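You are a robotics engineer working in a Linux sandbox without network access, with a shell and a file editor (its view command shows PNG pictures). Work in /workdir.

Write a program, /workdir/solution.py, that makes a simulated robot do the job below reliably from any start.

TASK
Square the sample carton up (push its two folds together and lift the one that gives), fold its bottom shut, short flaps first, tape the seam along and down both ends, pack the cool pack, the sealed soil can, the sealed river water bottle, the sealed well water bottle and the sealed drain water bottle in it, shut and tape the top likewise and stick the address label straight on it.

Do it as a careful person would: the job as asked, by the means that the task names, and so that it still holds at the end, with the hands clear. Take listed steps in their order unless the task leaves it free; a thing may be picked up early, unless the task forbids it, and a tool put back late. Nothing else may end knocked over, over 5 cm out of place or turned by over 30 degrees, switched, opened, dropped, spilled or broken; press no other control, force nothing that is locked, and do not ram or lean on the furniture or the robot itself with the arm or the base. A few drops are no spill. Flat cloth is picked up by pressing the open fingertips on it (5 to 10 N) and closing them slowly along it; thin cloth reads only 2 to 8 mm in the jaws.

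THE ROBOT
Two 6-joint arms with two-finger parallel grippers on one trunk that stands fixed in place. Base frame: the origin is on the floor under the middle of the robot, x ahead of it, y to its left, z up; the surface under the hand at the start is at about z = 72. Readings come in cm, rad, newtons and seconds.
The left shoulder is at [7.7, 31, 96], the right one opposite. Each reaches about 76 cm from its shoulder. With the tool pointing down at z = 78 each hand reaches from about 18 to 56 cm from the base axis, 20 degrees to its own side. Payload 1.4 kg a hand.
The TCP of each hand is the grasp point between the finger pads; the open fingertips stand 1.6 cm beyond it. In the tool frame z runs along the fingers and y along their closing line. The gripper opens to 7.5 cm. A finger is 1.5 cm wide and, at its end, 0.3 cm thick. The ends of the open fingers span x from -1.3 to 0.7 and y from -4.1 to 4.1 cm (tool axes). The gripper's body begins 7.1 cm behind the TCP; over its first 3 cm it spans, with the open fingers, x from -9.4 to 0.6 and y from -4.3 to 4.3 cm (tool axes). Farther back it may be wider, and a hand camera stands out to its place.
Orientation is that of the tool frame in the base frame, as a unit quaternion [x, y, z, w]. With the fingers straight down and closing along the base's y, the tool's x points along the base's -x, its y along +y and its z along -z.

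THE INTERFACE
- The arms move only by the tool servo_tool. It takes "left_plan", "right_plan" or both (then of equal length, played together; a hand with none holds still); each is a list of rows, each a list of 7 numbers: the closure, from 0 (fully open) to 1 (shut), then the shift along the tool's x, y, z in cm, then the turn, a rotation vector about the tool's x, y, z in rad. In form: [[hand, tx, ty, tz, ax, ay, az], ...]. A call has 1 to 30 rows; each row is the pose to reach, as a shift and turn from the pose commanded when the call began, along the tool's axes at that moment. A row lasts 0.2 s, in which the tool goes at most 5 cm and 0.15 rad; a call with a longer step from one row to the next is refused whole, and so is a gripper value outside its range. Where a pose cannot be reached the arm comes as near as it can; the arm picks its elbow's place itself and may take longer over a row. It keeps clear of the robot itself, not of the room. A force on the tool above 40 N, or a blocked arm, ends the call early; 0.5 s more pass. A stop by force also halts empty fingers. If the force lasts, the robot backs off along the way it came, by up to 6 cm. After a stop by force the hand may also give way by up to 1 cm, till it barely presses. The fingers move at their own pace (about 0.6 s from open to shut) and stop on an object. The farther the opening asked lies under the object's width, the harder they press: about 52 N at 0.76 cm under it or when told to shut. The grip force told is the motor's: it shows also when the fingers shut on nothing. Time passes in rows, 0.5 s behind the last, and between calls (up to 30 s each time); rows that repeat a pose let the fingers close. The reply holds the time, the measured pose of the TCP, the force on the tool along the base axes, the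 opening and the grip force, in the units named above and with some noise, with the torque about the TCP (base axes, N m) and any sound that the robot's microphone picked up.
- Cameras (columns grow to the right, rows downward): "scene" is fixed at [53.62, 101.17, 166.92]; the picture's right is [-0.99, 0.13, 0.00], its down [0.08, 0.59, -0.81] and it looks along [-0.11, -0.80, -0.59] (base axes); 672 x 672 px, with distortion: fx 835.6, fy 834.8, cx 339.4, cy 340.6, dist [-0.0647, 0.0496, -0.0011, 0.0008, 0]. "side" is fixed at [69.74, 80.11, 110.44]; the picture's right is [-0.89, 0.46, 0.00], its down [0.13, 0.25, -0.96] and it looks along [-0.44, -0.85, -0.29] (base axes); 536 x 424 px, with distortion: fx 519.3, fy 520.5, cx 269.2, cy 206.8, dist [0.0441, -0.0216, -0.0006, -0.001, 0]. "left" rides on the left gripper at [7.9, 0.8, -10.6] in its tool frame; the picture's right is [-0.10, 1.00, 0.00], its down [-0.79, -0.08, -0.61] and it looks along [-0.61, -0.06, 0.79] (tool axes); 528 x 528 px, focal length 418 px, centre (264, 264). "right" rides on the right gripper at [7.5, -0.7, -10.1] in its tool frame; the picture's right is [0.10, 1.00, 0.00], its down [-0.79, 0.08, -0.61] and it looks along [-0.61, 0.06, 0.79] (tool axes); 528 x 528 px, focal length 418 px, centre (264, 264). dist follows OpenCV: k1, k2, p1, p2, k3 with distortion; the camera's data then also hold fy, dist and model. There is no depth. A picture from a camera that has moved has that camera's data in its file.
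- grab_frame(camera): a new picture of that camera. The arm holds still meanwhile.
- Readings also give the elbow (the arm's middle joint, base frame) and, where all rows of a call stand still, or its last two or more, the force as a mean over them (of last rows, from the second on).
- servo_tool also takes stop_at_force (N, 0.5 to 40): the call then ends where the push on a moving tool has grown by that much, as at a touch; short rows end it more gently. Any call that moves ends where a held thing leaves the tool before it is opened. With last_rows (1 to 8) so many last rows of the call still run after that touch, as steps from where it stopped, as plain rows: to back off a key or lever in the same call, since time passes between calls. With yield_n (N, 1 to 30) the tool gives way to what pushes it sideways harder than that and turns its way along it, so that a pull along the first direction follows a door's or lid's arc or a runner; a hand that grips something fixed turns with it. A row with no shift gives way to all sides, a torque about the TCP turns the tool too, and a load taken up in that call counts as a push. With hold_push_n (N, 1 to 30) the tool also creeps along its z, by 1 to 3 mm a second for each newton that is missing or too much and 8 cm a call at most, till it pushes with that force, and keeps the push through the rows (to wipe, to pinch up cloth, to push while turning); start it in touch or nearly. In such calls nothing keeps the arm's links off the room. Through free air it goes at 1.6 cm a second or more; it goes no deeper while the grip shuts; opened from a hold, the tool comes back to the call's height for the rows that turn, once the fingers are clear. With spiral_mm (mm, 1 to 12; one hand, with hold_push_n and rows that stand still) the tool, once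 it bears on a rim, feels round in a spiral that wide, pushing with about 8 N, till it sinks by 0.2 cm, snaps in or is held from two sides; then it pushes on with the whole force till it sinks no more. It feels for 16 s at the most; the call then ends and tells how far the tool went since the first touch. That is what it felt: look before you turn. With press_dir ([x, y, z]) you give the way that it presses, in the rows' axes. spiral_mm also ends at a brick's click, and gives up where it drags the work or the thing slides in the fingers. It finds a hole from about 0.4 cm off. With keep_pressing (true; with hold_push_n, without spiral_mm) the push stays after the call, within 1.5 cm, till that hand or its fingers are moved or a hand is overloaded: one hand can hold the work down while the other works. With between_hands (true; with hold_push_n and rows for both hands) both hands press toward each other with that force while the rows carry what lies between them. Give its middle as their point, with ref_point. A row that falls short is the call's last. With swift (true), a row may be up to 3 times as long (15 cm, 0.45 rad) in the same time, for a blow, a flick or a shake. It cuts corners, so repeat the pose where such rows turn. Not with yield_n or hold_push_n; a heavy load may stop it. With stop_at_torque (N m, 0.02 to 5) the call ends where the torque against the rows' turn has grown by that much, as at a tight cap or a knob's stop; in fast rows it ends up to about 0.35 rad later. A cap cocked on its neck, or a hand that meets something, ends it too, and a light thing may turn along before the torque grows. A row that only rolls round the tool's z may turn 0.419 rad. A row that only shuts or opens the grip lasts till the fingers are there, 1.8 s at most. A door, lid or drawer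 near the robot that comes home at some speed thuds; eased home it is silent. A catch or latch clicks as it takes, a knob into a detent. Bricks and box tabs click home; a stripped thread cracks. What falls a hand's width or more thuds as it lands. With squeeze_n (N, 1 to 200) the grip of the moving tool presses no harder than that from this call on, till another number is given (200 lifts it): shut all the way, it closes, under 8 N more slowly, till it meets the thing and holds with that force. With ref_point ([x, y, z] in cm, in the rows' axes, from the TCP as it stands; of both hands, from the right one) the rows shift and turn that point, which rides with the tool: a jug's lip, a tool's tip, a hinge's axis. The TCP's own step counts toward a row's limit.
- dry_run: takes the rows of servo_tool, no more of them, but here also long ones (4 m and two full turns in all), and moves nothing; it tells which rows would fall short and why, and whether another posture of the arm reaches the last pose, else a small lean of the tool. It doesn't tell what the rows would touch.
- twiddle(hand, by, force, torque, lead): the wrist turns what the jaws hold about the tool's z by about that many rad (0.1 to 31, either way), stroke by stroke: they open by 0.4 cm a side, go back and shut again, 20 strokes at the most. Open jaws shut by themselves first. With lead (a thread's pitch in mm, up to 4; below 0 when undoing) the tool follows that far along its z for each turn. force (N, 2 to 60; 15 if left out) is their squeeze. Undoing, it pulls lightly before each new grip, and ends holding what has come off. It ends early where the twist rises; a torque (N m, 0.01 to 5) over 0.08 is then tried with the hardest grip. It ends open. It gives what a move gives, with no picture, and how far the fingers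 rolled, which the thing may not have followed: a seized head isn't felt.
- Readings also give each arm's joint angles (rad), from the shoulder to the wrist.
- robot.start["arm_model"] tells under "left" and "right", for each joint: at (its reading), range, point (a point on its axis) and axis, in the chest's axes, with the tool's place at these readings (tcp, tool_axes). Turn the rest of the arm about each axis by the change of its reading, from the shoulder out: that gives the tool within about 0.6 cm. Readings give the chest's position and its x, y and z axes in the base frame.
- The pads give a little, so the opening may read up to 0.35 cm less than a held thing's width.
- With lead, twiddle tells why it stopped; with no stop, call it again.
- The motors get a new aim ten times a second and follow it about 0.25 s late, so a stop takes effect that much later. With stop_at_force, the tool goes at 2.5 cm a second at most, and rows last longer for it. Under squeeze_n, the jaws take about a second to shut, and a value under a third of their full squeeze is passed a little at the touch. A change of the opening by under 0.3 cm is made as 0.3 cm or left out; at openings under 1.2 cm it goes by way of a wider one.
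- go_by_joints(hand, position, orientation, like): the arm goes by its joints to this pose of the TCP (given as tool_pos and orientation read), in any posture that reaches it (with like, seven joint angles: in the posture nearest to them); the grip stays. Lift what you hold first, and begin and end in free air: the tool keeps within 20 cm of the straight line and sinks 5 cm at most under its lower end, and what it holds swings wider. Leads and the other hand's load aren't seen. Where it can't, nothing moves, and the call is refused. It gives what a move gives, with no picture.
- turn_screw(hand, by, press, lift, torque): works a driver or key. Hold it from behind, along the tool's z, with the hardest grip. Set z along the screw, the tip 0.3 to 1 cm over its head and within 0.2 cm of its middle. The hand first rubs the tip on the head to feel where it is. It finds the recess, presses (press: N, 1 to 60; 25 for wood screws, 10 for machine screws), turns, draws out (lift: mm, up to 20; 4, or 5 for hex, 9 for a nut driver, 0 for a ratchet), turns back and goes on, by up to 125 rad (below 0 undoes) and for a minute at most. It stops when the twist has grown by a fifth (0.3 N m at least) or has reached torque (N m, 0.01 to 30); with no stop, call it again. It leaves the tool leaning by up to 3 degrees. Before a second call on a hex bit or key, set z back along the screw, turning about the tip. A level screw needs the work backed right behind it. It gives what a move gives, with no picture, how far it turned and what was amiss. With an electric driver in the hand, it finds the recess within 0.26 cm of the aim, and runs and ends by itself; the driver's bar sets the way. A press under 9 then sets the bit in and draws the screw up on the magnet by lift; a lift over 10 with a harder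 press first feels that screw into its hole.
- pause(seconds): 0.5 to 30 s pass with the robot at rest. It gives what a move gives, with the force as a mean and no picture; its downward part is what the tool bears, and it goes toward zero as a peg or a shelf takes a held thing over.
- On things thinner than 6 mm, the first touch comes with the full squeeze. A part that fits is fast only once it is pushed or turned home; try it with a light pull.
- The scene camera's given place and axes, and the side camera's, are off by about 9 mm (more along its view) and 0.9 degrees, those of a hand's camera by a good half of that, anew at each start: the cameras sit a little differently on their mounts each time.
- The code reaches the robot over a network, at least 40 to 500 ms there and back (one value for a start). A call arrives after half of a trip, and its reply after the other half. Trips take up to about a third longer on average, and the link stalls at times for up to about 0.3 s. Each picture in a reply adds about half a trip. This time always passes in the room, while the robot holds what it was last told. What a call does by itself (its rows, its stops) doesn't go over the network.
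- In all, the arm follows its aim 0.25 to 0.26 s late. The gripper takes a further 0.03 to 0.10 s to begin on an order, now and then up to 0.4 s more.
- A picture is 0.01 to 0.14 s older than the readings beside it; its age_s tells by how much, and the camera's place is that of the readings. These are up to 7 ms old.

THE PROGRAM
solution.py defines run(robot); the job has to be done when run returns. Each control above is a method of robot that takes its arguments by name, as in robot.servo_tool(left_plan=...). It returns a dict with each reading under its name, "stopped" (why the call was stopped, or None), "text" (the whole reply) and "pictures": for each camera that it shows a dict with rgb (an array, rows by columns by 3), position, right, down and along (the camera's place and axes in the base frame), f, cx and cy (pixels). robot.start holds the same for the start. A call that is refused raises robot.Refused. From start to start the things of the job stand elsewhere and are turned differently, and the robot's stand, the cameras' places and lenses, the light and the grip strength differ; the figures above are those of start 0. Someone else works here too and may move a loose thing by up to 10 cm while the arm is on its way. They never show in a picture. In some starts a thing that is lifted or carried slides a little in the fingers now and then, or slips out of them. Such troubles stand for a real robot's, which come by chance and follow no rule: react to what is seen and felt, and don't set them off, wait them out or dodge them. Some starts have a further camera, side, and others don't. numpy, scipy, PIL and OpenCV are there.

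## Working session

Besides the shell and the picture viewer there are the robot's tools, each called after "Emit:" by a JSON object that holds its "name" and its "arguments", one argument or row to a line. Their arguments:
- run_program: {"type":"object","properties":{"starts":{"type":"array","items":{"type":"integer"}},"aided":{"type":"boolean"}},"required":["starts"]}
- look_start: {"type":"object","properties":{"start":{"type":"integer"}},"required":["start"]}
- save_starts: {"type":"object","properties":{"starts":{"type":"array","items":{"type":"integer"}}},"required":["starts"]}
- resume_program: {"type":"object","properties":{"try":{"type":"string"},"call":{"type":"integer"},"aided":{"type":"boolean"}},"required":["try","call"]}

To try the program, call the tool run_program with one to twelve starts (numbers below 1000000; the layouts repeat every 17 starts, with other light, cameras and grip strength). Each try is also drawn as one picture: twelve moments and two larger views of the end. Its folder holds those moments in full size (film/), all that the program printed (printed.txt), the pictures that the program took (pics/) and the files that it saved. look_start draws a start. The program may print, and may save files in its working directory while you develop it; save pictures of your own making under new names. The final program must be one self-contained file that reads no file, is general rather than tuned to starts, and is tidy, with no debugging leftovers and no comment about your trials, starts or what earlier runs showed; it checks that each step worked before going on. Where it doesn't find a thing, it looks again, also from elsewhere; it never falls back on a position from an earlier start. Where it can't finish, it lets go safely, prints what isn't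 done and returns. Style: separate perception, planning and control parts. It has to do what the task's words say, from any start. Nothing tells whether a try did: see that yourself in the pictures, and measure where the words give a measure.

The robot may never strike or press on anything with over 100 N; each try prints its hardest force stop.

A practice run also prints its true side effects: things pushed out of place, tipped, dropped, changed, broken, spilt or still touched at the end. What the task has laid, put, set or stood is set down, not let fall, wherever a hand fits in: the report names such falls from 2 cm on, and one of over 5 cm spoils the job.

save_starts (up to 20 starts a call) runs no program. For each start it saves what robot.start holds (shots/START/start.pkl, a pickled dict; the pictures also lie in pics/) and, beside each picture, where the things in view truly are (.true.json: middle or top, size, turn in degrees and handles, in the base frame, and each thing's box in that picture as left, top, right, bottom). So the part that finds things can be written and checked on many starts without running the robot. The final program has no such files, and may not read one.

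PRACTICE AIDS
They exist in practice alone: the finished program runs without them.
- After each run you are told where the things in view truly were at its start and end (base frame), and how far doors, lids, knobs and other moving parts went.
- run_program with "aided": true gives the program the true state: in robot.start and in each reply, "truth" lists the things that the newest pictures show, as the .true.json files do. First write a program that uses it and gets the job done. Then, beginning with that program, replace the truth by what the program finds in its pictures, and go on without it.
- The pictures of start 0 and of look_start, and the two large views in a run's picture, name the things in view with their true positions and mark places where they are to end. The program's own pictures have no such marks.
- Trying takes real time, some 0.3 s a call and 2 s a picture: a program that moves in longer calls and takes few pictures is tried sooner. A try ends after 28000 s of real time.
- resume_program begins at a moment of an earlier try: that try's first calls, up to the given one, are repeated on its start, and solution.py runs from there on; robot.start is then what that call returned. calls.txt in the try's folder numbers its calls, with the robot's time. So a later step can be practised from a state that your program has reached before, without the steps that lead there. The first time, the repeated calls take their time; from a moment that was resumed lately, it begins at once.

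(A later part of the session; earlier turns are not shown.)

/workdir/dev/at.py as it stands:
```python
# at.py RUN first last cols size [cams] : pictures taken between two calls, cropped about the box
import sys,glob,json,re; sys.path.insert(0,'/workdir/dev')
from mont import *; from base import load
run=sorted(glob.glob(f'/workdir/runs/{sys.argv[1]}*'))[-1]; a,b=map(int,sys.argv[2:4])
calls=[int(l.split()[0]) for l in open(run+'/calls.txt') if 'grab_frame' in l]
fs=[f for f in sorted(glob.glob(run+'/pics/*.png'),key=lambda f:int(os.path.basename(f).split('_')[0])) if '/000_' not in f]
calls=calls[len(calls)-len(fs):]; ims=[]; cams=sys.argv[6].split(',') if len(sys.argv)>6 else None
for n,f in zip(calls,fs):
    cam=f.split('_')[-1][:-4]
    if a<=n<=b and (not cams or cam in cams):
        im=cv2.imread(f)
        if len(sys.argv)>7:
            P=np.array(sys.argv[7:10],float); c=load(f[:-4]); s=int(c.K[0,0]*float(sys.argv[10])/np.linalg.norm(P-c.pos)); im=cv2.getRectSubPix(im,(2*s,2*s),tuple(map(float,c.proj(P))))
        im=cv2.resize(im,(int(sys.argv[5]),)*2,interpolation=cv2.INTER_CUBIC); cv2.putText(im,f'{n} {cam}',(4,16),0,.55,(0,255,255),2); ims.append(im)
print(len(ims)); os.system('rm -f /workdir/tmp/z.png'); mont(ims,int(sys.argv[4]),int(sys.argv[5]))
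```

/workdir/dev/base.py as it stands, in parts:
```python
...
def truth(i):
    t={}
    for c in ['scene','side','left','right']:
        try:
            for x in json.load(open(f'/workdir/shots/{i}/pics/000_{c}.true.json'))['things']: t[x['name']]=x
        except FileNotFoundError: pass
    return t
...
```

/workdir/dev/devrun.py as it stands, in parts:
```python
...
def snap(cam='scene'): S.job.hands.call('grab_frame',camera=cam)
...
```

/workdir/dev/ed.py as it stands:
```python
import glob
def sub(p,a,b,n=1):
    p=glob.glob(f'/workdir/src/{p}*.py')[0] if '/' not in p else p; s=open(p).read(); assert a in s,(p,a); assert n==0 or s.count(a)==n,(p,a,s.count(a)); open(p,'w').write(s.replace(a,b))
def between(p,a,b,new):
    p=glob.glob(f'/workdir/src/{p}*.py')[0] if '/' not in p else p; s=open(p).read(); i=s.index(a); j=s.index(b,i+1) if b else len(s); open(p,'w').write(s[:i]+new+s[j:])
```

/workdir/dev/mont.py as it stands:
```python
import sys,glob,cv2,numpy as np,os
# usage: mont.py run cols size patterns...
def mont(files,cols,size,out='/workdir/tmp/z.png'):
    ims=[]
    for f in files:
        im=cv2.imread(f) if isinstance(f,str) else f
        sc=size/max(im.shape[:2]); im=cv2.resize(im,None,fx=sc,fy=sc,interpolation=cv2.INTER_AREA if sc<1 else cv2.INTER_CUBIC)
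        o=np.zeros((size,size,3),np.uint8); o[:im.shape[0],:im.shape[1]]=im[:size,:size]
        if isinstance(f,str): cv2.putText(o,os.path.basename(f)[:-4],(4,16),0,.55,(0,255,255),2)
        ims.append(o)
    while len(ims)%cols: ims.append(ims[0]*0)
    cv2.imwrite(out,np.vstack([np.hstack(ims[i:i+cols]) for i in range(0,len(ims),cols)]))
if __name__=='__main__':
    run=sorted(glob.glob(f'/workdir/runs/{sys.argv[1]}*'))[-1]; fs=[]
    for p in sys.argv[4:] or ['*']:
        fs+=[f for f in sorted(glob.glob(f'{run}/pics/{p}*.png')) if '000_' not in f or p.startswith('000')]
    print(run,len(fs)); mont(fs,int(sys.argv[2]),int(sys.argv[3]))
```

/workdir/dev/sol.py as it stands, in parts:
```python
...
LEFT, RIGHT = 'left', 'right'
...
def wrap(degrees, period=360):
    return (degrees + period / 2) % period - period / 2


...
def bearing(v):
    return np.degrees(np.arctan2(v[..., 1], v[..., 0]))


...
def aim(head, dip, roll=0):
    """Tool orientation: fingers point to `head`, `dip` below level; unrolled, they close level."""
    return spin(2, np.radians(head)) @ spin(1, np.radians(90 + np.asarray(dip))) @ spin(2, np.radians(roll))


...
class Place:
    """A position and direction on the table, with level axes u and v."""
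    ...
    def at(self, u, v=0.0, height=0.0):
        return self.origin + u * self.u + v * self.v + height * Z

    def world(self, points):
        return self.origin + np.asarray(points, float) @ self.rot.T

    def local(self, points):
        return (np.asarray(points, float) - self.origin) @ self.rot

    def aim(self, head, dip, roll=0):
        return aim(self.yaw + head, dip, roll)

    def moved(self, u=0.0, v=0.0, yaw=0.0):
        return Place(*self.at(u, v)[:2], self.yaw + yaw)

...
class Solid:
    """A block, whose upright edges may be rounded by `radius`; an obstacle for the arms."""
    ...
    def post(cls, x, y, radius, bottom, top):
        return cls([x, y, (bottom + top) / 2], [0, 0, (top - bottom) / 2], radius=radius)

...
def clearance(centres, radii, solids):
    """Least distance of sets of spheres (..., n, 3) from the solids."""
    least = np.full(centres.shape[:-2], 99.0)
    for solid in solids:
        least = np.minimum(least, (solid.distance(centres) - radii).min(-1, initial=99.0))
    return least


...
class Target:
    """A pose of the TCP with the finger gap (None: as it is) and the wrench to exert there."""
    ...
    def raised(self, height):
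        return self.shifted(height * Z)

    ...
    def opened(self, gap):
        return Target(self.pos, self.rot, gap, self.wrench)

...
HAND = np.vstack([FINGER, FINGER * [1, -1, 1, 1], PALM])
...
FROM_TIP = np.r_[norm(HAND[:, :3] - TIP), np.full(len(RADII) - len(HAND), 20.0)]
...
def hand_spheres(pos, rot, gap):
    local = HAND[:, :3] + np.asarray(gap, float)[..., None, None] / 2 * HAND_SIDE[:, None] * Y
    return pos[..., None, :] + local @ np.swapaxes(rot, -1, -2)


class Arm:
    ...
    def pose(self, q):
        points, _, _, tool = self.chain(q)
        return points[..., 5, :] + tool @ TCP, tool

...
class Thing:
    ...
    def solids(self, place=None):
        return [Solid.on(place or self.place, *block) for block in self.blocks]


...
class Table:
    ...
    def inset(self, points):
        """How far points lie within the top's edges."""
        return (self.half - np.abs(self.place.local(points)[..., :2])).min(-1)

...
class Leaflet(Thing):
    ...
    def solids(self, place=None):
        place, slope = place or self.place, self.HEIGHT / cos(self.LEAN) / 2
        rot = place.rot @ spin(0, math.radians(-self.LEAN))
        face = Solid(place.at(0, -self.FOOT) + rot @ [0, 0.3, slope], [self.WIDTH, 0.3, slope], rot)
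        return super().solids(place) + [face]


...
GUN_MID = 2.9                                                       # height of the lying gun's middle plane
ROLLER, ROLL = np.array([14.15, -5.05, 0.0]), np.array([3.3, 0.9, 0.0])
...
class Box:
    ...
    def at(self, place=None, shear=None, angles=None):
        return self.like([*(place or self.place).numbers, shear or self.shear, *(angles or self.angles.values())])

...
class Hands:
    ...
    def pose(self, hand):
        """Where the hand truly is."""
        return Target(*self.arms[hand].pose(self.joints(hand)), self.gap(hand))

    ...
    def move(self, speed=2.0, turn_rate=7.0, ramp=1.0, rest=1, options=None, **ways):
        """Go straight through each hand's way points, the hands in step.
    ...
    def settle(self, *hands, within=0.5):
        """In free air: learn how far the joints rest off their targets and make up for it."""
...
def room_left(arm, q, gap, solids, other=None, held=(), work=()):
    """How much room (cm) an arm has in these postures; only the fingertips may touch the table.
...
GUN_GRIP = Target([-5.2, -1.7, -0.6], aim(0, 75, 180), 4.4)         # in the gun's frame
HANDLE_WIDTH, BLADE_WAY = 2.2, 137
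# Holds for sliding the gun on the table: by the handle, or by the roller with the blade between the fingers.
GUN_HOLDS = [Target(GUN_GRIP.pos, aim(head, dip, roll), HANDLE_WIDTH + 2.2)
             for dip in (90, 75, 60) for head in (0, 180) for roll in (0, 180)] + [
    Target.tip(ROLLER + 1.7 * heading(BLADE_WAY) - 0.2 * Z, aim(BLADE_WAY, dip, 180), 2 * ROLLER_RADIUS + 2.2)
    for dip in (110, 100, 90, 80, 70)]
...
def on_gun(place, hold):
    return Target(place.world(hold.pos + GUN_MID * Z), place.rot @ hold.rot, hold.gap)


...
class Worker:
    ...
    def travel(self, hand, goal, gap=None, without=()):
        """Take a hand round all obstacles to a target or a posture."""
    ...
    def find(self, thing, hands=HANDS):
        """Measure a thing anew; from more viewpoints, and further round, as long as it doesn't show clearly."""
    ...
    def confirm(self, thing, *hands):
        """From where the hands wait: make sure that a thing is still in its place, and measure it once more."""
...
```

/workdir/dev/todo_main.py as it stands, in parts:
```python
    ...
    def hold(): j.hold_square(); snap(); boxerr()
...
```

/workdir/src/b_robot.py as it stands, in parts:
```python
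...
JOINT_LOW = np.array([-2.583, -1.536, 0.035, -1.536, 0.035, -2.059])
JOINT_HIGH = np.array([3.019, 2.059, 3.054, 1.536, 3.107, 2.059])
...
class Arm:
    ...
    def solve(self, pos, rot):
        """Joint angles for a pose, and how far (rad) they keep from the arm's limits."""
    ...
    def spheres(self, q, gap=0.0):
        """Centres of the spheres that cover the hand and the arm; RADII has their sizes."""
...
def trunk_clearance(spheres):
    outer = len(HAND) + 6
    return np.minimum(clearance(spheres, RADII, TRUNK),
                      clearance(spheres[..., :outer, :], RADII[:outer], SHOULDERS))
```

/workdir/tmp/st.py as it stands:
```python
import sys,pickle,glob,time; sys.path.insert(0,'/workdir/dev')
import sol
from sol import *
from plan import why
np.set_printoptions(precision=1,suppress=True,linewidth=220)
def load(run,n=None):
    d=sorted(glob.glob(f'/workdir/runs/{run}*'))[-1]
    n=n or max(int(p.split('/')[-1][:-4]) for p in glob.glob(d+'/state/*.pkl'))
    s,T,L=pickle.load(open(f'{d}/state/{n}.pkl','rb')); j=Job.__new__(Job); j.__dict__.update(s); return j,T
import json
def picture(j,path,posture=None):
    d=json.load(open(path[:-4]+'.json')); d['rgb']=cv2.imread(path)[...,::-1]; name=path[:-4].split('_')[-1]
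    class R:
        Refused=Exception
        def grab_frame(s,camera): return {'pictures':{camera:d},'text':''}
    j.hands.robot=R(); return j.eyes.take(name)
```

```bash
cd /workdir; sed -n '202,230p' runs/119_start2/log.txt | cut -c1-150; grep -n "STOP" -B4 runs/109_start2/log.txt | head -24 | cut -c1-170; python3 dev/at.py 119 440 452 3 420 right
```

```text
#442 look_at:2303 R 7,-50,96 e0.2,0.7,-2.0 a2 g7.5 
   find tape gun [ 15.2 -55.2 358.6] err [0.6 0.6 0.6] [0.54, 0.66]
#444 grasp_gun:2883 R 9,-53,81 e0.5,1.1,-1.2 a7 g4.4 
#445 grasp_gun:2883 R 10,-57,79 e0.6,0.8,-1.9 a2 g4.4 
#446 grasp_gun:2883 R 10,-57,79 e-0.0,0.1,-0.5 a1 g4.4 
#449 descend:752 R 10,-57,74 e-0.1,-0.3,0.8 a1 g4.4 
#450 descend:753 R 10,-57,74 e-0.1,-0.3,0.8 a1 g4.4 
#451 descend:754 R 10,-57,73 e-0.2,-0.1,1.9 a1 g4.4 
#452 grasp_gun:2887 R 10,-57,73 e-0.4,0.5,2.1 a3 g3.8 STOP stopped in row 1 (right hand): the force on the tool passed its limit at 40 N (the reading
EXP stopped in row 1 (right hand): the force on the tool passed its limit at 40 N (the readings are from after the stop); the commanded pose is now th
#455 let_go:3228 L 29,-8,94 e0.4,0.2,0.3 a1 g2.6 | R 10,-56,75 e-0.0,-0.7,0.0 a2 g2.2 
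#456 withdraw:2268 R 10,-56,75 e-0.0,-0.9,0.1 a2 g3.8 
#457 withdraw:2276 R 10,-57,79 e0.2,-1.3,0.5 a2 g3.8 
#458 withdraw:2268 L 29,-8,94 e0.6,0.2,0.2 a2 g4.2 
#459 park:2253 L 37,51,111 e-0.1,-0.0,0.1 a0 g4.2 
#460 park:2253 R 37,-51,111 e-0.0,0.3,0.0 a1 g3.8 
#462 look_at:2303 R 24,-54,97 e-0.1,0.2,-0.4 a1 g7.5 
   find tape gun [ 14.7 -55.6 357.9] err [-0.   0.2 -0.1] [0.6, 0.63]
#464 grasp_gun:2883 R 9,-57,79 e0.2,-0.2,-0.4 a1 g4.4 
#465 grasp_gun:2883 R 9,-57,79 e-0.1,0.1,-0.1 a0 g4.4 
#468 descend:752 R 10,-57,74 e-0.2,-0.2,0.9 a1 g4.4 
#469 descend:753 R 10,-57,74 e-0.2,-0.1,0.8 a1 g4.4 
#470 descend:754 R 10,-57,73 e-0.2,-0.0,2.0 a1 g4.4 
#471 grasp_gun:2887 R 10,-57,73 e-0.2,0.2,2.0 a2 g2.2 STOP stopped in row 1 (right hand): the force on the tool passed its limit at 40 N (the reading
EXP stopped in row 1 (right hand): the force on the tool passed its limit at 40 N (the readings are from after the stop); the commanded pose is now th
#474 let_go:3228 L 37,51,111 e-0.2,0.2,0.1 a1 g4.2 | R 10,-57,75 e0.0,-0.1,-0.0 a0 g2.2 
#475 withdraw:2268 R 10,-57,75 e-0.1,0.1,-0.3 a0 g3.8 
#476 withdraw:2276 R 10,-57,79 e0.0,0.5,-0.7 a1 g3.8 
#477 withdraw:2276 R 10,-57,85 e0.1,0.2,-0.7 a1 g3.8 
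37-   find tape gun [  7.8 -58.  375.5] err [0.3 0.4 0.5] [0.77, 0.59]
38-#59 grasp_gun:2872 R 3,-61,79 e0.1,0.2,-0.1 a0 g4.4 
39-#62 grasp_gun:2875 R 4,-61,73 e-0.2,-0.6,2.4 a2 g4.4 
40-#63 grasp_gun:2876 R 4,-61,73 e-0.2,-0.4,2.1 a1 g4.4 
41:#64 grasp_gun:2877 R 4,-61,73 e-0.6,0.2,2.4 a2 g3.8 STOP stopped in row 1 (right hand): the force on the tool passed its limit at 40 N (the reading
--
58-#86 grasp_gun:2875 R 4,-61,73 e-0.1,-0.8,2.4 a2 g4.4 
59-#87 grasp_gun:2876 R 4,-61,73 e-0.2,-0.6,2.0 a1 g4.4 
60-#88 grasp_gun:2877 R 4,-61,73 e-0.4,0.1,1.8 a2 g2.2 
61-#89 shift_gun:2890 R 4,-55,73 e-0.7,-2.7,2.0 a5 g2.2 
62:#90 release_gun:2884 R 4,-55,73 e-0.7,-1.9,0.2 a4 g4.4 STOP stopped in row 2 (right hand): the force on the tool passed its limit at 40 N (the reading
--
262-== checkpoint 258 5 fold the short bottom flaps  cpu=2 t=525
263-#260 park:2247 L 43,42,111 e0.2,-0.2,-0.0 a1 g7.5 
264-#261 park:2247 L 37,51,111 e0.1,-0.2,-0.2 a1 g7.5 
265-#262 trap_shorts:2822 R 42,-25,101 e-0.1,-0.2,-0.1 a2 g0.0 
266:#263 trap_shorts:2823 R 42,-25,90 e-0.8,-0.6,5.6 a4 g0.0 F0,0,-8 STOP stopped in row 14 (right hand): the force on the tool passed its limit at 46 N (the readin
--
495-#505 look_at:2297 R 19,-47,93 e0.3,0.8,-1.8 a2 g7.5 
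496-   find tape gun [ 15.2 -55.3 358.7] err [0.4 0.2 0.7] [0.63, 0.62]
497-#507 grasp_gun:2872 R 10,-57,79 e0.4,1.2,-2.0 a2 g4.4 
498-#508 grasp_gun:2872 R 10,-57,79 e-0.1,-0.2,-0.4 a1 g4.4 
499:#511 grasp_gun:2875 R 10,-57,73 e-0.4,-0.4,2.5 a2 g4.4 STOP stopped in row 8 (right hand): the force on the tool passed its limit at 40 N (the reading
2
```

```bash
cd /workdir; cat dev/at.py; ls runs/119_start2/pics | tail -12; python3 dev/at.py 119 446 468 2 528 right
```

```text
# at.py RUN first last cols size [cams] : pictures taken between two calls, cropped about the box
import sys,glob,json,re; sys.path.insert(0,'/workdir/dev')
from mont import *; from base import load
run=sorted(glob.glob(f'/workdir/runs/{sys.argv[1]}*'))[-1]; a,b=map(int,sys.argv[2:4])
calls=[int(l.split()[0]) for l in open(run+'/calls.txt') if 'grab_frame' in l]
fs=[f for f in sorted(glob.glob(run+'/pics/*.png'),key=lambda f:int(os.path.basename(f).split('_')[0])) if '/000_' not in f]
calls=calls[len(calls)-len(fs):]; ims=[]; cams=sys.argv[6].split(',') if len(sys.argv)>6 else None
for n,f in zip(calls,fs):
    cam=f.split('_')[-1][:-4]
    if a<=n<=b and (not cams or cam in cams):
        im=cv2.imread(f)
        if len(sys.argv)>7:
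            P=np.array(sys.argv[7:10],float); c=load(f[:-4]); s=int(c.K[0,0]*float(sys.argv[10])/np.linalg.norm(P-c.pos)); im=cv2.getRectSubPix(im,(2*s,2*s),tuple(map(float,c.proj(P))))
        im=cv2.resize(im,(int(sys.argv[5]),)*2,interpolation=cv2.INTER_CUBIC); cv2.putText(im,f'{n} {cam}',(4,16),0,.55,(0,255,255),2); ims.append(im)
print(len(ims)); os.system('rm -f /workdir/tmp/z.png'); mont(ims,int(sys.argv[4]),int(sys.argv[5]))
509_scene.json
509_scene.png
511_right.json
511_right.png
514_scene.json
514_scene.png
515_right.json
515_right.png
520_scene.json
520_scene.png
521_scene.json
521_scene.png
3
```

View /workdir/tmp/z.png

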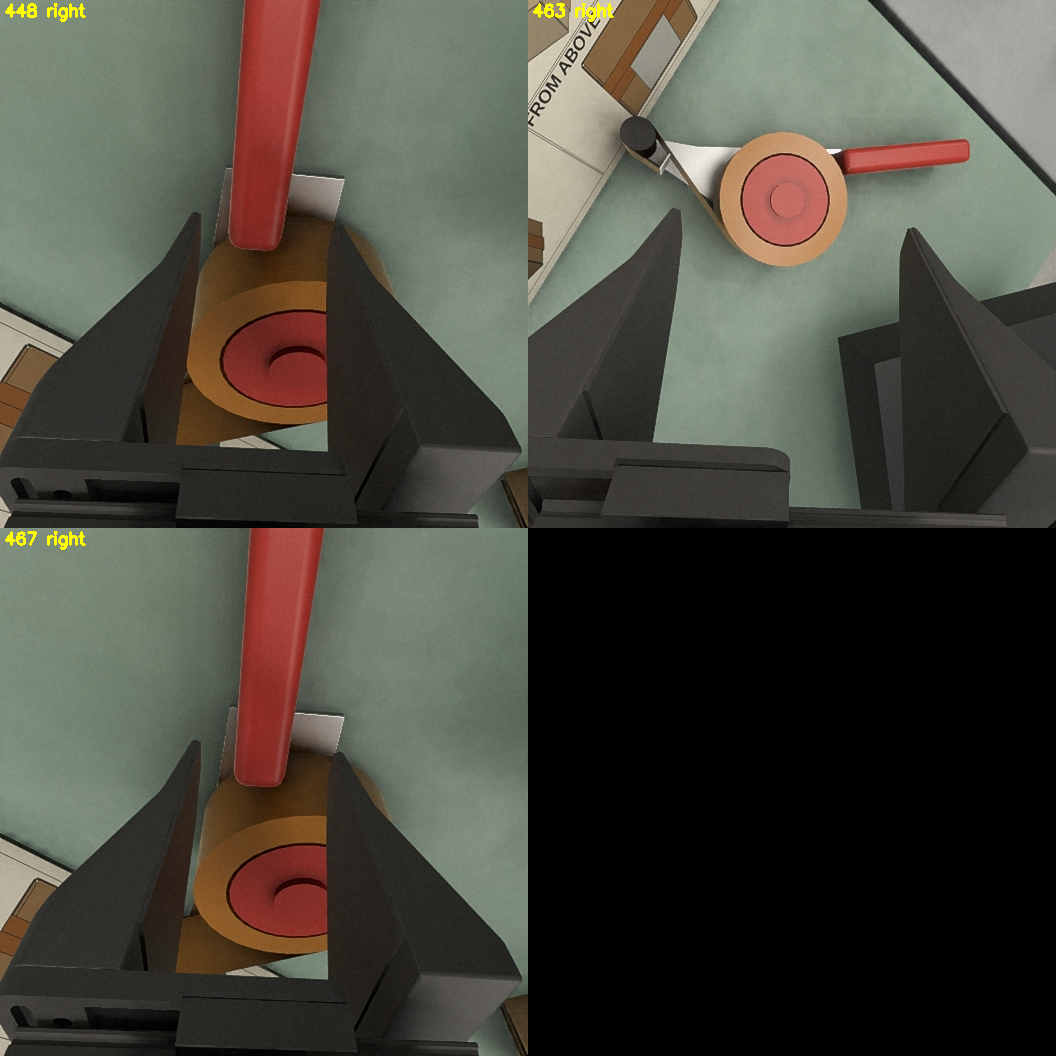

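```bash
cd /workdir/tmp; cat > q.py <<'EOF'
from st import *
j,T=load('119',None); a=j.arms[RIGHT]
print(np.degrees(JOINT_LOW),np.degrees(JOINT_HIGH), np.degrees(a.offsets) if hasattr(a,'offsets') else a.__dict__.keys())
for tag,p in (('ok',(11,-56.4,-3)),('ok',(13.8,-55.8,-1.5)),('bad',(14.7,-55.6,-2.1)),('bad',(15.2,-55.2,-1.4)),('bad',(7.8,-58,15.5))):
    g=on_gun(Place(*p),GUN_GRIP); q,l=a.solve(g.pos,g.rot); sp=a.spheres(q,4.4)
    print(tag,np.degrees(q),l,trunk_clearance(sp),room_left(a,q,4.4,j.world.solids(j.world.gun)), j.world.table.inset(np.array([g.pos,Place(*p).at(-15.4,-1.7)])))
print(j.hands.robot)
EOF
python3 q.py; cat ../src/b_robot.py | sed -n 1,75p
```

```text
[-148.  -88.    2.  -88.    2. -118.] [173. 118. 175.  88. 178. 118.] dict_keys(['sign', 'base', 'offset'])
ok [-107.9   32.7  130.    21.2   75.5   74.6] 0.7014368385920751 8.337663810814183 3.7171323471221136 [10.8  3.9]
ok [-102.5   31.3  132.9   18.7   75.3   78.7] 0.7009077481703636 8.09726445273127 3.7171323471221136 [13.1  6. ]
bad [-100.8   30.6  134.4   17.3   75.2   81. ] 0.6601049078859391 7.770732564812377 3.7171323471221136 [13.9  6.9]
bad [-99.8  30.2 135.2  16.8  75.2  81.3] 0.6549723499812818 7.510724058543107 3.7171323471221136 [14.5  7.4]
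bad [-108.3   42.   110.9   35.6   77.6   55.3] 0.6943271971263223 11.623462001345779 0.12478018875496266 [ 6.8 -2.2]
None
# =====================================================================================================
# Model of the robot
# =====================================================================================================

JOINT_LOW = np.array([-2.583, -1.536, 0.035, -1.536, 0.035, -2.059])
JOINT_HIGH = np.array([3.019, 2.059, 3.054, 1.536, 3.107, 2.059])
STIFFNESS = np.array([80, 80, 80, 10, 10, 10.0])                    # N m / rad
STICTION = np.radians([0.3, 0.55, 0.5, 0.35, 0.5, 0.45])            # how far a moving joint trails
FLEX = np.array([1, 1, 1, 3, 3, 3]) / 1000                          # rad / N m, unseen by the motors
PLAY = np.array([2.6, 2.6, 2.6, 2, 4.5, 4.5]) / 1000                # rad to either side, unseen too
UPPER_ARM, FOREARM, WRIST = 26.4, np.array([24.5, 0, 6.0]), 7.4
TCP = np.array([4.4, 0, 16.63])                                     # from the wrist, in tool axes
FULL_GAP = 7.5

# Spheres that cover the hand: x, y, z, radius. A finger's y counts from its pad.
FINGER = np.array([
    [0.1, 0.2, 1.15, 0.5], [-0.1, 0.3, 0.2, 0.75], [-1.4, 0.3, -0.3, 0.6], [-0.3, 0.5, -1.2, 1.0],
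    [-2.4, 0.5, -1.4, 0.9], [-0.6, 0.9, -2.9, 1.4], [-3.0, 0.8, -3.0, 1.3], [-5.2, 0.8, -3.4, 1.1],
    [-7.3, 1.0, -4.4, 1.1], [-0.8, 1.4, -5.0, 1.7], [-3.5, 1.4, -5.0, 1.7], [-6.2, 1.4, -5.4, 1.6],
    [-8.4, 1.5, -5.2, 1.3], [-0.9, 2.0, -6.6, 1.7], [-8.0, 2.0, -6.4, 1.6]])
PALM = np.array([[x, y, -7.6, 1.9] for x in (-1, -4.4, -7.8) for y in (-3, 0, 3)] + [
    [-8, 0, -10.3, 2], [-4.4, 0, -11, 3.1], [-4.4, 0, -14, 3.1], [-4.4, 0, -17, 3.3],
    [1, 0, -12.2, 0.9], [4.5, 0, -12.2, 0.9], [8.2, 0, -12, 1.9]])
HAND = np.vstack([FINGER, FINGER * [1, -1, 1, 1], PALM])
HAND_SIDE = np.r_[np.ones(len(FINGER)), -np.ones(len(FINGER)), np.zeros(len(PALM))]
RADII = np.r_[HAND[:, 3], 3.3, 3.3, 3.5, 4.0, [3.2] * 5, 4.5, [3.3] * 4]
WIDE_RADII = RADII + np.r_[np.zeros(len(HAND) + 3), [3.0] * 6, 5.0, np.zeros(4)]         # kept between the two arms
FROM_TIP = np.r_[norm(HAND[:, :3] - TIP), np.full(len(RADII) - len(HAND), 20.0)]

BEAM = Solid([3.8, 0, 82.4], [11.9, 43.3, 2.6])
TRUNK = [BEAM, Solid.post(0, 0, 6.5, 0, 85), Solid.post(-3.5, 0, 2.5, 85, 170)]
SHOULDERS = [Solid.post(6, y, 4.5, 85, 99) for y in (30, -30)]


def hand_spheres(pos, rot, gap):
    local = HAND[:, :3] + np.asarray(gap, float)[..., None, None] / 2 * HAND_SIDE[:, None] * Y
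    return pos[..., None, :] + local @ np.swapaxes(rot, -1, -2)


class Arm:
    """Kinematics of one arm. Methods take single postures or arrays of them."""

    def __init__(self, side):
        self.sign = -1 if side == LEFT else 1
        self.base = np.array([6.0, -30.0 * self.sign, 96.0])
        self.offset = np.zeros(6)            # true joint angles less their readings

    def chain(self, q):
        """Points on the six joint axes, the axes, the forearm's axes and the tool's."""
        yaw = spin(2, self.sign * q[..., 0])
        shoulder = self.base + 2 * yaw[..., 0]
        elbow = shoulder + UPPER_ARM * (yaw @ spin(1, q[..., 1]))[..., 2]
        forearm = yaw @ spin(1, q[..., 1] + q[..., 2] - math.pi / 2)
        knuckle = elbow + forearm @ FOREARM
        link = forearm @ spin(1, q[..., 3])
        wrist = knuckle + WRIST * link[..., 0]
        tool = (link @ spin(2, self.sign * (math.pi / 2 - q[..., 4])) @ spin(0, self.sign * q[..., 5])
                @ spin(1, math.pi / 2))
        points = np.stack([self.base + 0 * wrist, shoulder, elbow, knuckle, wrist, wrist], -2)
        axes = np.stack([self.sign * yaw[..., 2], yaw[..., 1], yaw[..., 1], yaw[..., 1],
                         -self.sign * link[..., 2], self.sign * tool[..., 2]], -2)
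        return points, axes, forearm, tool

    def pose(self, q):
        points, _, _, tool = self.chain(q)
        return points[..., 5, :] + tool @ TCP, tool

    def solve(self, pos, rot):
        """Joint angles for a pose, and how far (rad) they keep from the arm's limits."""
        d = pos - rot @ TCP - self.base
        yaw = np.arctan2(d[..., 1], d[..., 0])
        out = heading(np.degrees(yaw))
        x, y, z = (np.broadcast_to(rot[..., i], d.shape) for i in range(3))
        sideways = np.arcsin(np.clip((z * np.cross(Z, out)).sum(-1), -1, 1))
        dip = np.arctan2(-z[..., 2], (z * out).sum(-1))
```

```bash
cd /workdir/dev; cat > once.py <<'EOF'
S.watch=False
j.find(w.gun,[RIGHT])
def true(): g=S.truth['tape gun']; return Place(*g['centre'][:2],g['yaw'])
j.travel(RIGHT,on_gun(true(),GUN_GRIP).raised(6.5)); snap(RIGHT)
print('CONFIRM',j.confirm(w.gun,RIGHT).numbers,true().numbers)
for du,dv,dy,gap in [(0,0,0,4.4),(0.6,0,0,4.4),(1.2,0,0,4.4),(-0.6,0,0,4.4),(0,0.5,0,4.4),(0,-0.5,0,4.4),(0,0,4,4.4),(0,0,-4,4.4),(0.6,0,0,6),(0.6,0.5,0,6),(0.6,-0.5,0,6)]:
    t=true(); p=t.moved(du,dv); c=p.at(-5.2,-1.7); q=Place(0,0,p.yaw+dy); o=c-q.at(-5.2,-1.7); g=on_gun(Place(o[0],o[1],p.yaw+dy),GUN_GRIP).opened(gap)
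    try:
        hands.move(right=g.raised(5)); hands.settle(RIGHT,within=0.2); hands.move(1.0,right=g.raised(3)); hands.settle(RIGHT,within=0.2); hands.move(CREEP,right=g.raised(0.6))
    except Setback as e: print('EXP',e)
    P=hands.pose(RIGHT); print('RES',du,dv,dy,gap,'tcp in gun',np.round(true().local(P.pos),2).tolist(),'yaw',np.round(wrap(bearing((P.rot@GUN_GRIP.rot.T)[:,0])-true().yaw),1),'moved',true().numbers-t.numbers)
    hands.move(1.0,right=hands.targets[RIGHT].raised(4.4))
raise Done
EOF
```

```text
(no output)
```

Emit:
{"name": "resume_program", "arguments": {
  "try": "109_start2",
  "call": 305,
  "aided": true
}}

```text
start 2: the program ran to its end; ended at 755 s after 76 calls; force stops 0; side effects: pk gun was pushed out of place; picture: runs/120_start2/film.png
truly, at the start (base frame, cm): sample carton middle [33.2, -16.5, 72.2], turned -104.0 degrees; cool pack middle [47.6, 2.4, 73.2], turned 16.0 degrees; sample carton inside top [28.9, -15.4, 80.3], turned -104.0 degrees; sealed soil can middle [67.9, 14.2, 73.6], turned -102.0 degrees; sealed river water bottle middle [54.5, -6.1, 75.8], turned -73.0 degrees; sealed well water bottle middle [54.8, 12.8, 75.8], turned 154.0 degrees; sealed drain water bottle middle [60.1, -13.7, 75.8], turned -106.0 degrees; address label middle [67.8, -4.5, 79.5], turned -141.0 degrees; sample carton left wall middle [34.1, -13.1, 72.8], turned to 2.0 degrees (shut 90.0, open 0.0); sample carton left top flap middle [42.6, -15.2, 72.8], turned to 0.0 degrees (shut 90.0, open 0.0); sample carton front top flap middle [42.1, -18.7, 72.2], turned to 0.0 degrees (shut 90.0, open 0.0); sample carton left bottom flap middle [25.6, -10.9, 72.8], turned to 0.0 degrees (shut 90.0, open 0.0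); sample carton front bottom flap middle [24.4, -14.2, 72.2], turned to 0.0 degrees (shut 90.0, open 0.0); sample carton back wall middle [29.3, -32.0, 73.1], turned to 178.0 degrees (shut 90.0, open 0.0); sample carton back top flap middle [38.1, -34.2, 73.1], turned to 0.0 degrees (shut 90.0, open 0.0); sample carton back bottom flap middle [20.4, -29.7, 73.1], turned to 0.0 degrees (shut 90.0, open 0.0)
truly, at the end (base frame, cm): sample carton middle [34.1, -23.1, 85.1], turned -56.0 degrees; cool pack middle [60.1, -31.8, 73.2], turned 41.0 degrees; sample carton inside top [40.9, -18.6, 89.6], turned -56.0 degrees; sealed soil can middle [67.9, 14.2, 73.6], turned -102.0 degrees; sealed river water bottle middle [64.0, 1.9, 75.8], turned -101.0 degrees; sealed well water bottle middle [54.8, 12.8, 75.8], turned 154.0 degrees; sealed drain water bottle middle [62.5, -13.4, 75.8], turned -111.0 degrees; address label middle [67.8, -4.5, 79.5], turned -141.0 degrees; red tape gun middle [11.1, -56.4, 74.9], turned -3.0 degrees; sample carton left bottom flap middle [36.7, -12.5, 89.9], turned to 88.3 degrees (shut 90.0, open 0.0); sample carton left wall middle [34.5, -9.1, 85.1], turned to 88.0 degrees (shut 90.0, open 0.0); sample carton front bottom flap middle [36.1, -21.7, 93.4], turned to 37.4 degrees (shut 90.0, open 0.0); sample carton left top flap middle [34.5, -9.0, 76.4], turned to -1.1 degrees (shut 90.0, open 0.0); sample carton back bottom flap middle [46.3, -15.5, 93.8], turned to 28.3 degrees (shut 90.0, open 0.0); sample carton back wall middle [48.0, -14.5, 85.1], turned to 92.0 degrees (shut 90.0, open 0.0); sample carton right bottom flap middle [45.4, -25.0, 90.0], turned to 88.0 degrees (shut 90.0, open 0.0)
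truly, parts that move: sample carton left wall turns from 90 (shut) to 0 (open) degrees: 2 at the start, 2 to 88 on the way, 88 at the end; sample carton left top flap turns from 90 (shut) to 0 (open) degrees: 0 at the start, -1.1 to 0 on the way, -1.1 at the end; sample carton front top flap turns from 90 (shut) to 0 (open) degrees: 0 at the start, 0 to 0.8 on the way, 0.8 at the end; sample carton left bottom flap turns from 90 (shut) to 0 (open) degrees: 0 at the start, 0 to 88.3 on the way, 88.3 at the end; sample carton front bottom flap turns from 90 (shut) to 0 (open) degrees: 0 at the start, 0 to 37.4 on the way, 37.4 at the end; sample carton back wall turns from 90 (shut) to 0 (open) degrees: 178 at the start, 92 to 178 on the way, 92 at the end; sample carton back top flap turns from 90 (shut) to 0 (open) degrees: 0 at the start, 0 to 0 on the way, 0 at the end; sample carton back bottom flap turns from 90 (shut) to 0 (open) degrees: 0 at the start, 0 to 28.3 on the way, 28.3 at the end
```

```bash
cd /workdir; grep "RES\|EXP\|CONF\|ABORT" runs/120_start2/log.txt | cut -c1-200; cat runs/120_start2/printed.txt
```

```text
CONFIRM [ 11.4 -56.  356.5] [ 11.1 -56.4  -3. ]
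RES 0 0 0 4.4 tcp in gun [-5.32, -1.95, 2.18] yaw -0.1 moved [0. 0. 0.]
RES 0.6 0 0 4.4 tcp in gun [-4.5, -1.79, 2.25] yaw 0.4 moved [0. 0. 0.]
RES 1.2 0 0 4.4 tcp in gun [-3.95, -2.01, 2.35] yaw 0.0 moved [0. 0. 0.]
RES -0.6 0 0 4.4 tcp in gun [-6.03, -1.82, 2.2] yaw 0.0 moved [0. 0. 0.]
RES 0 0.5 0 4.4 tcp in gun [-5.18, -1.4, 2.22] yaw -0.0 moved [0. 0. 0.]
RES 0 -0.5 0 4.4 tcp in gun [-5.19, -2.25, 2.15] yaw -0.2 moved [0. 0. 0.]
RES 0 0 4 4.4 tcp in gun [-5.17, -1.82, 2.24] yaw 4.3 moved [0. 0. 0.]
RES 0 0 -4 4.4 tcp in gun [-5.34, -1.86, 2.22] yaw -4.5 moved [0. 0. 0.]
RES 0.6 0 0 6 tcp in gun [-4.48, -1.92, 2.23] yaw -0.3 moved [0. 0. 0.]
RES 0.6 0.5 0 6 tcp in gun [-4.5, -1.33, 2.25] yaw -0.1 moved [0. 0. 0.]
RES 0.6 -0.5 0 6 tcp in gun [-4.65, -2.5, 2.26] yaw 0.0 moved [0. 0. 0.]
```

```bash
cd /workdir; python3 dev/at.py 119 381 473 3 420 scene 12 -56 80 20; cp tmp/z.png tmp/z1.png;  python3 dev/at.py 119 314 467 4 320 right; sed -n '/^#442/,/^#452/p' runs/119_start2/log.txt | grep -c .; grep "^#4[01][0-9] descend\|^#3[0-9][0-9] descend" runs/119_start2/log.txt | cut -c1-100
```

```text
10
15
9
#315 descend:752 R 7,-57,74 e-0.1,-0.0,-0.8 a1 g4.4 
#316 descend:753 R 7,-57,74 e-0.1,0.0,-0.8 a0 g4.4 
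#317 descend:754 R 7,-57,73 e-0.2,-0.2,-0.2 a1 g4.4 
#348 descend:752 R 7,-57,74 e0.0,-0.0,-0.9 a0 g4.4 
#349 descend:753 R 7,-57,74 e0.1,0.0,-0.8 a0 g4.4 
#350 descend:754 R 7,-57,73 e-0.1,-0.6,-0.2 a1 g4.4 
#382 descend:752 R 8,-57,74 e-0.2,-0.0,-0.9 a0 g4.4 
#383 descend:753 R 8,-57,74 e0.3,0.1,-0.8 a0 g4.4 
#384 descend:754 R 8,-57,73 e0.2,-0.2,-0.3 a1 g4.4 
#415 descend:752 R 9,-57,74 e-0.1,-0.1,-0.8 a1 g4.4 
#416 descend:753 R 9,-57,74 e-0.1,-0.1,-0.8 a0 g4.4 
#417 descend:754 R 9,-57,73 e-0.2,-0.3,-0.3 a1 g4.4 
```

View /workdir/tmp/z1.png

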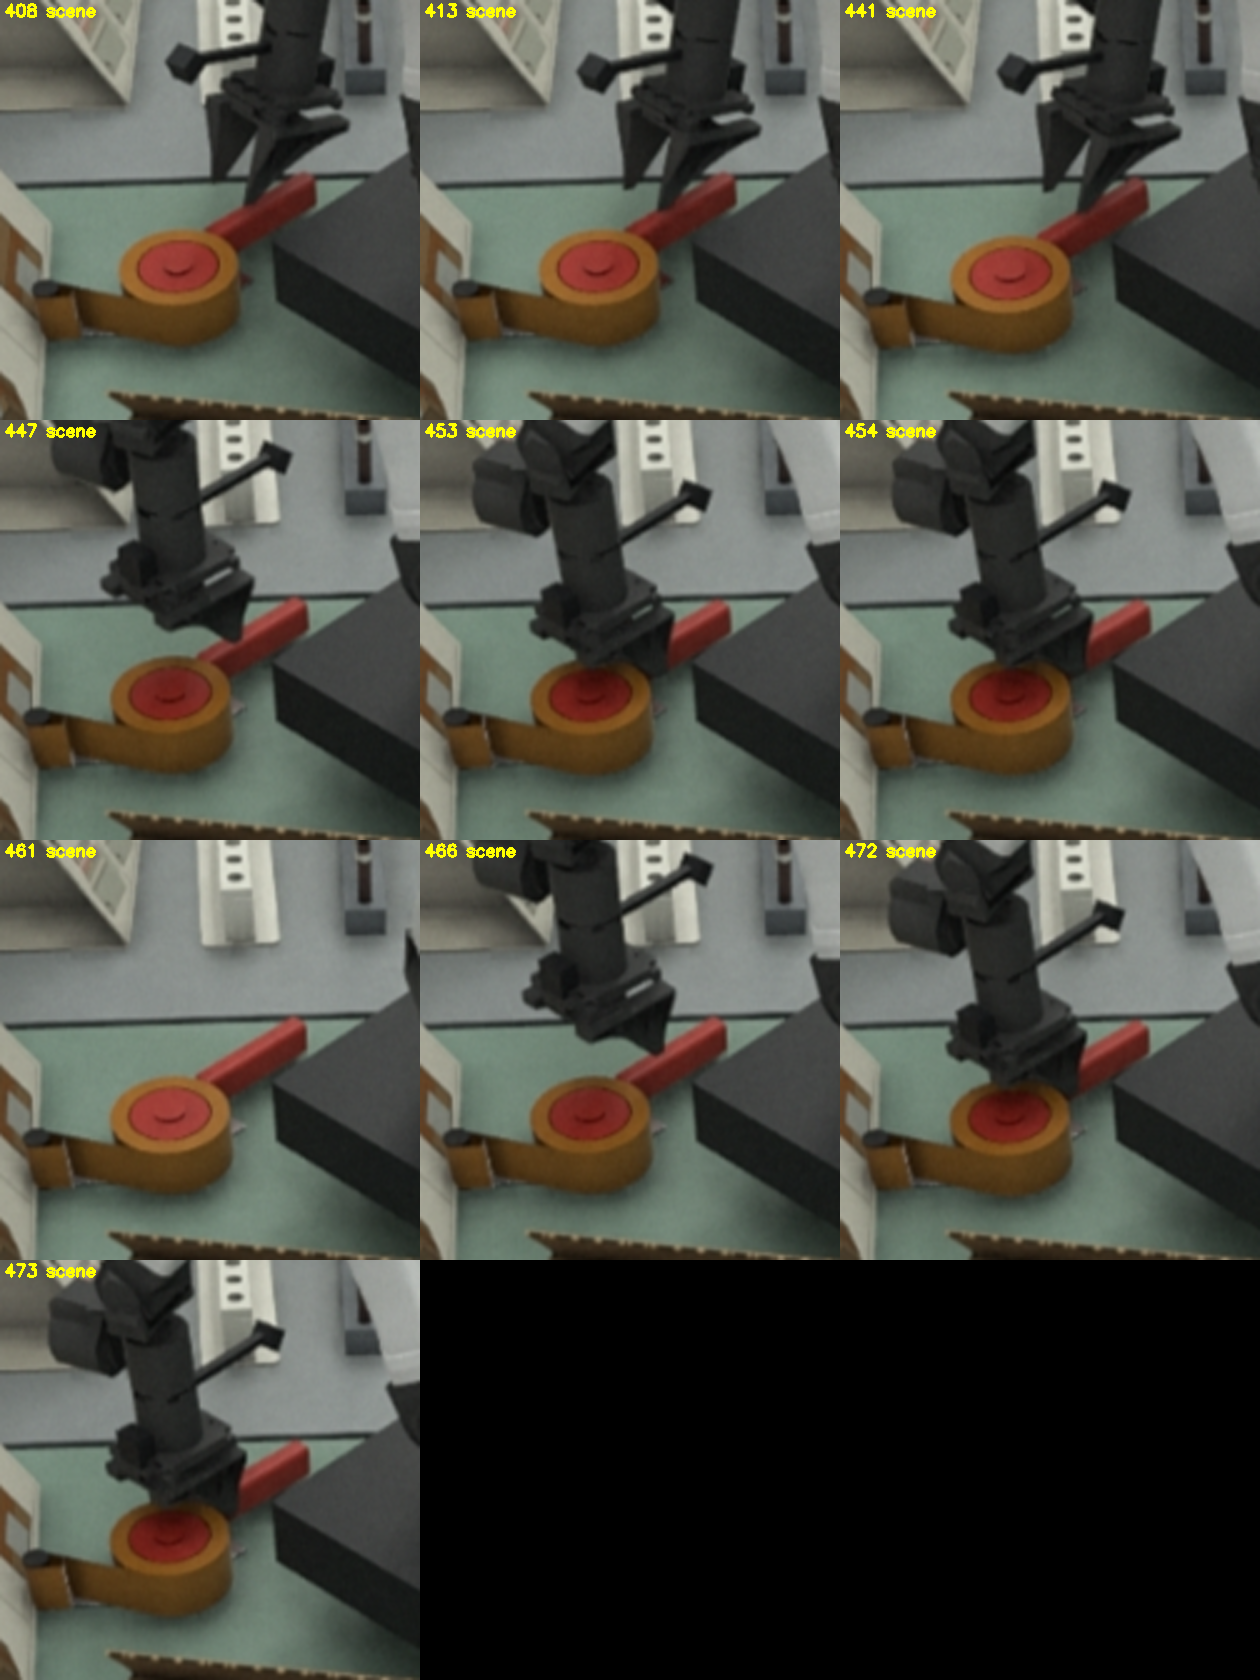

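View /workdir/tmp/z.png

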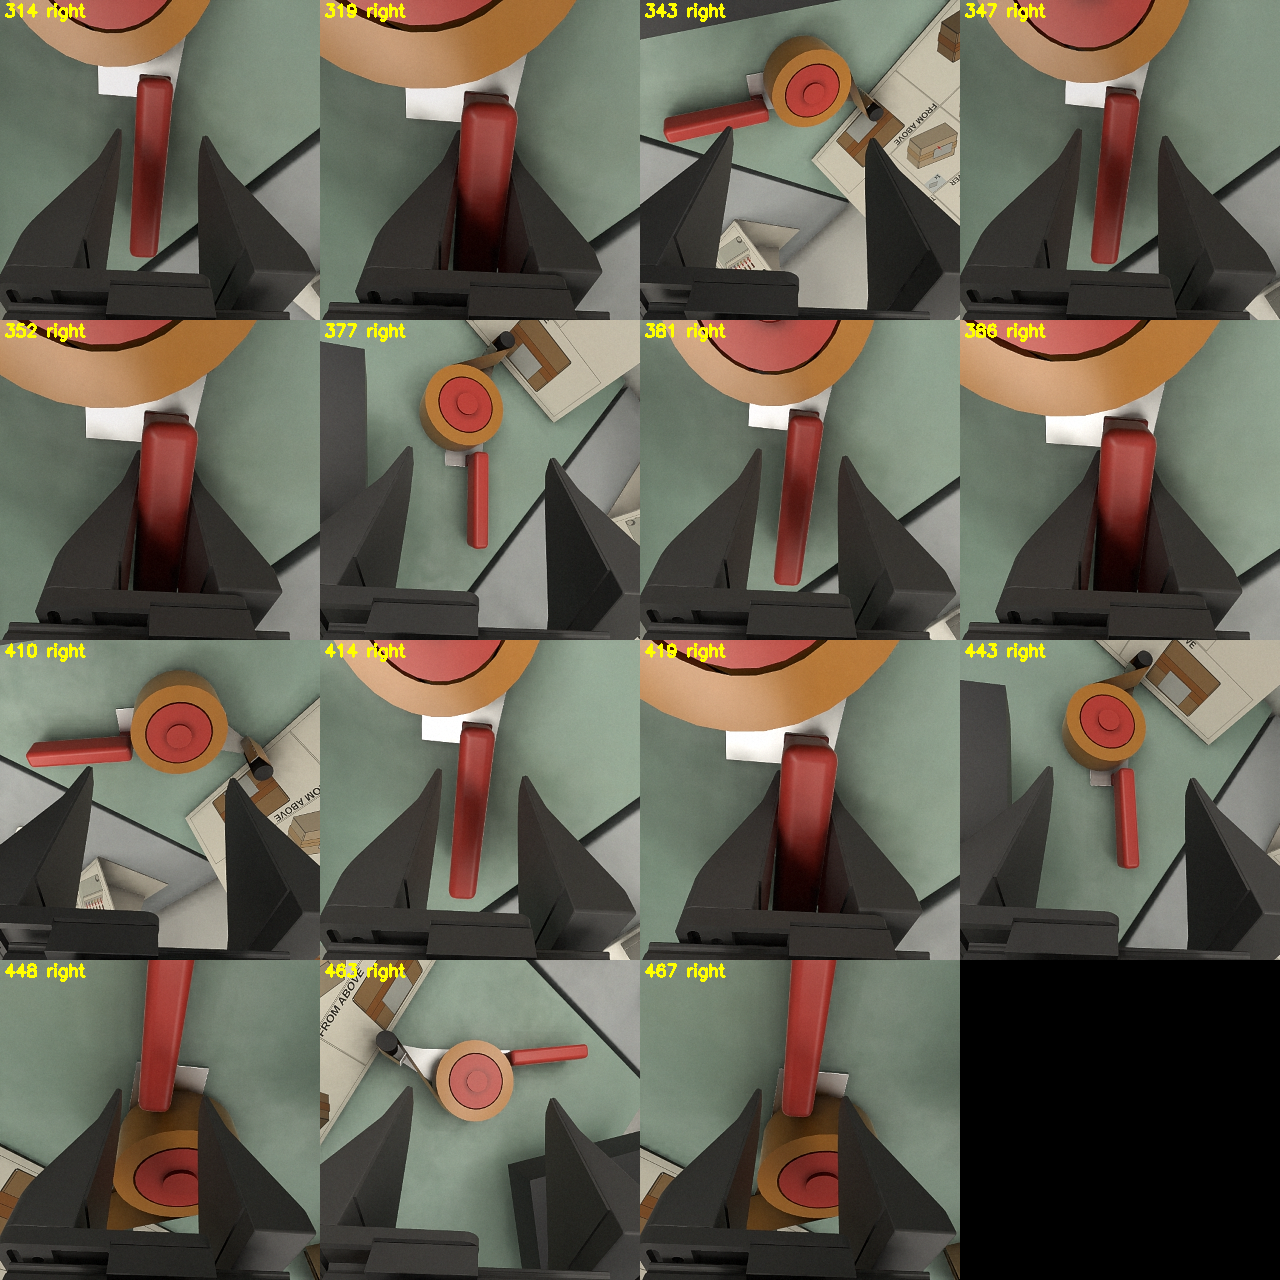

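```bash
cd /workdir/dev; rm once.py; python3 - <<'EOF'
from ed import *
sub('f_','''# Holds for sliding the gun on the table: by the handle, or by the roller with the blade between the fingers.
GUN_HOLDS = [Target(GUN_GRIP.pos, aim(head, dip, roll), HANDLE_WIDTH + 2.2)
             for dip in (90, 75, 60) for head in (0, 180) for roll in (0, 180)] + [
''','''

def handle_hold(rot):
    """A hold on the handle, as near to the roll as the fingers' heels allow."""
    holds = [Target(GUN_GRIP.pos - back * X, rot, GUN_GRIP.gap) for back in range(9)]
    roll = Solid.post(*ROLL[:2], 5.35, -GUN_MID, GUN_MID)
    return next(hold for hold in holds if clearance(hand_spheres(hold.pos, rot, hold.gap), HAND[:, 3], [roll]) > 0.8)


# Holds for sliding the gun on the table: by the handle, or by the roller with the blade between the fingers.
GUN_HOLDS = [handle_hold(aim(head, dip, roll)) for dip, rolls in ((90, (0,)), (75, (0, 180)), (60, (0,)))
             for head in (0, 180) for roll in rolls] + [
''')
EOF
./build; cd ../tmp; cat > q.py <<'EOF'
from st import *
for h in GUN_HOLDS:
    sp=hand_spheres(h.pos,h.rot,h.gap); print(h.pos,h.rot[:,0],h.rot[:,2].round(2),((sp[:,2]+GUN_MID-HAND[:,3])[FROM_TIP[:len(HAND)]>2.4]).min())
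EOF
python3 q.py; cat p4.py
```

```text
from plan import *
res={}
for n in map(int,sys.argv[1:]):
    w=world_of(n); w.gun_home=w.gun.place; t0=time.time(); arm=ARMS[RIGHT]
    def stage():
        g=staging_places(w,arm)
        if not g: print(n,'no staging',end=' '); return
        try: hold,path=plan_gun_shift(w,arm,*g)
        except Setback as e: print(n,e,end=' '); return
        w.gun.place=path[-1]
        print(n,'t%.0f gun'%(time.time()-t0),GUN_HOLDS.index(hold),path[-1].numbers-path[0].numbers,'%.1f %.1f'%(room_at_gun(arm,hold,path,w.solids(w.gun)).min(),room_to_lift(arm,path[-1:],w.solids(w.gun))[0]),end=' '); return 1
    staged=stage()
    t0=time.time(); P=plan_work(w,ARMS); t1=time.time()
    try:
        F,W,zone=plan_layout(w,ARMS); L=Box(F.moved(DRIFT),TUBE_SHEAR,True); H=plan_holding(w,ARMS,W); r=plan_raising(ARMS,L,H[0],w.fixtures()); s=plan_slide(w,ARMS,slide_path(w,F),w.fixtures()); s=(0,s and round(norm(s[LEFT][0].pos-s[RIGHT][0].pos)))
        print('t%.0f %.0f'%(t1-t0,time.time()-t1),len(P),'%.1f'%P[0][0],'W',W.numbers,'H',H[0].numbers,'%.1f'%H[1],'F',F.moved(8).numbers,'sq',[(m.rate(ARMS[m.hand],F,w.fixtures())[0][0],round(m.rate(ARMS[m.hand],F,w.fixtures())[1][0],1).item()) for m in (STOP_FOLD,LIFT_FOLD)],'up %.1f'%r[0],r[1:3],r[3].place.yaw,'slide',s[1:],len(in_the_way(w,zone))); res[n]=(F,W,zone,w.gun.place)
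        if not staged: w.carton=Box(W,90); w.items=[]; stage(); print()
    except Setback as e: print(e,len(P),P and (P[0][0],P[0][1].numbers))
    pickle.dump(res,open(f'lay_{sys.argv[1]}.pkl','wb'))Traceback (most recent call last):
  File "/workdir/tmp/q.py", line 1, in <module>
    from st import *
  File "/workdir/tmp/st.py", line 2, in <module>
    import sol
  File "/workdir/dev/sol.py", line 1682, in <module>
    GUN_HOLDS = [handle_hold(aim(head, dip, roll)) for dip, rolls in ((90, (0,)), (75, (0, 180)), (60, (0,)))
                 ~~~~~~~~~~~^^^^^^^^^^^^^^^^^^^^^^
  File "/workdir/dev/sol.py", line 1678, in handle_hold
    return next(hold for hold in holds if clearance(hand_spheres(hold.pos, rot, hold.gap), HAND[:, 3], [roll]) > 0.8)
StopIteration
```

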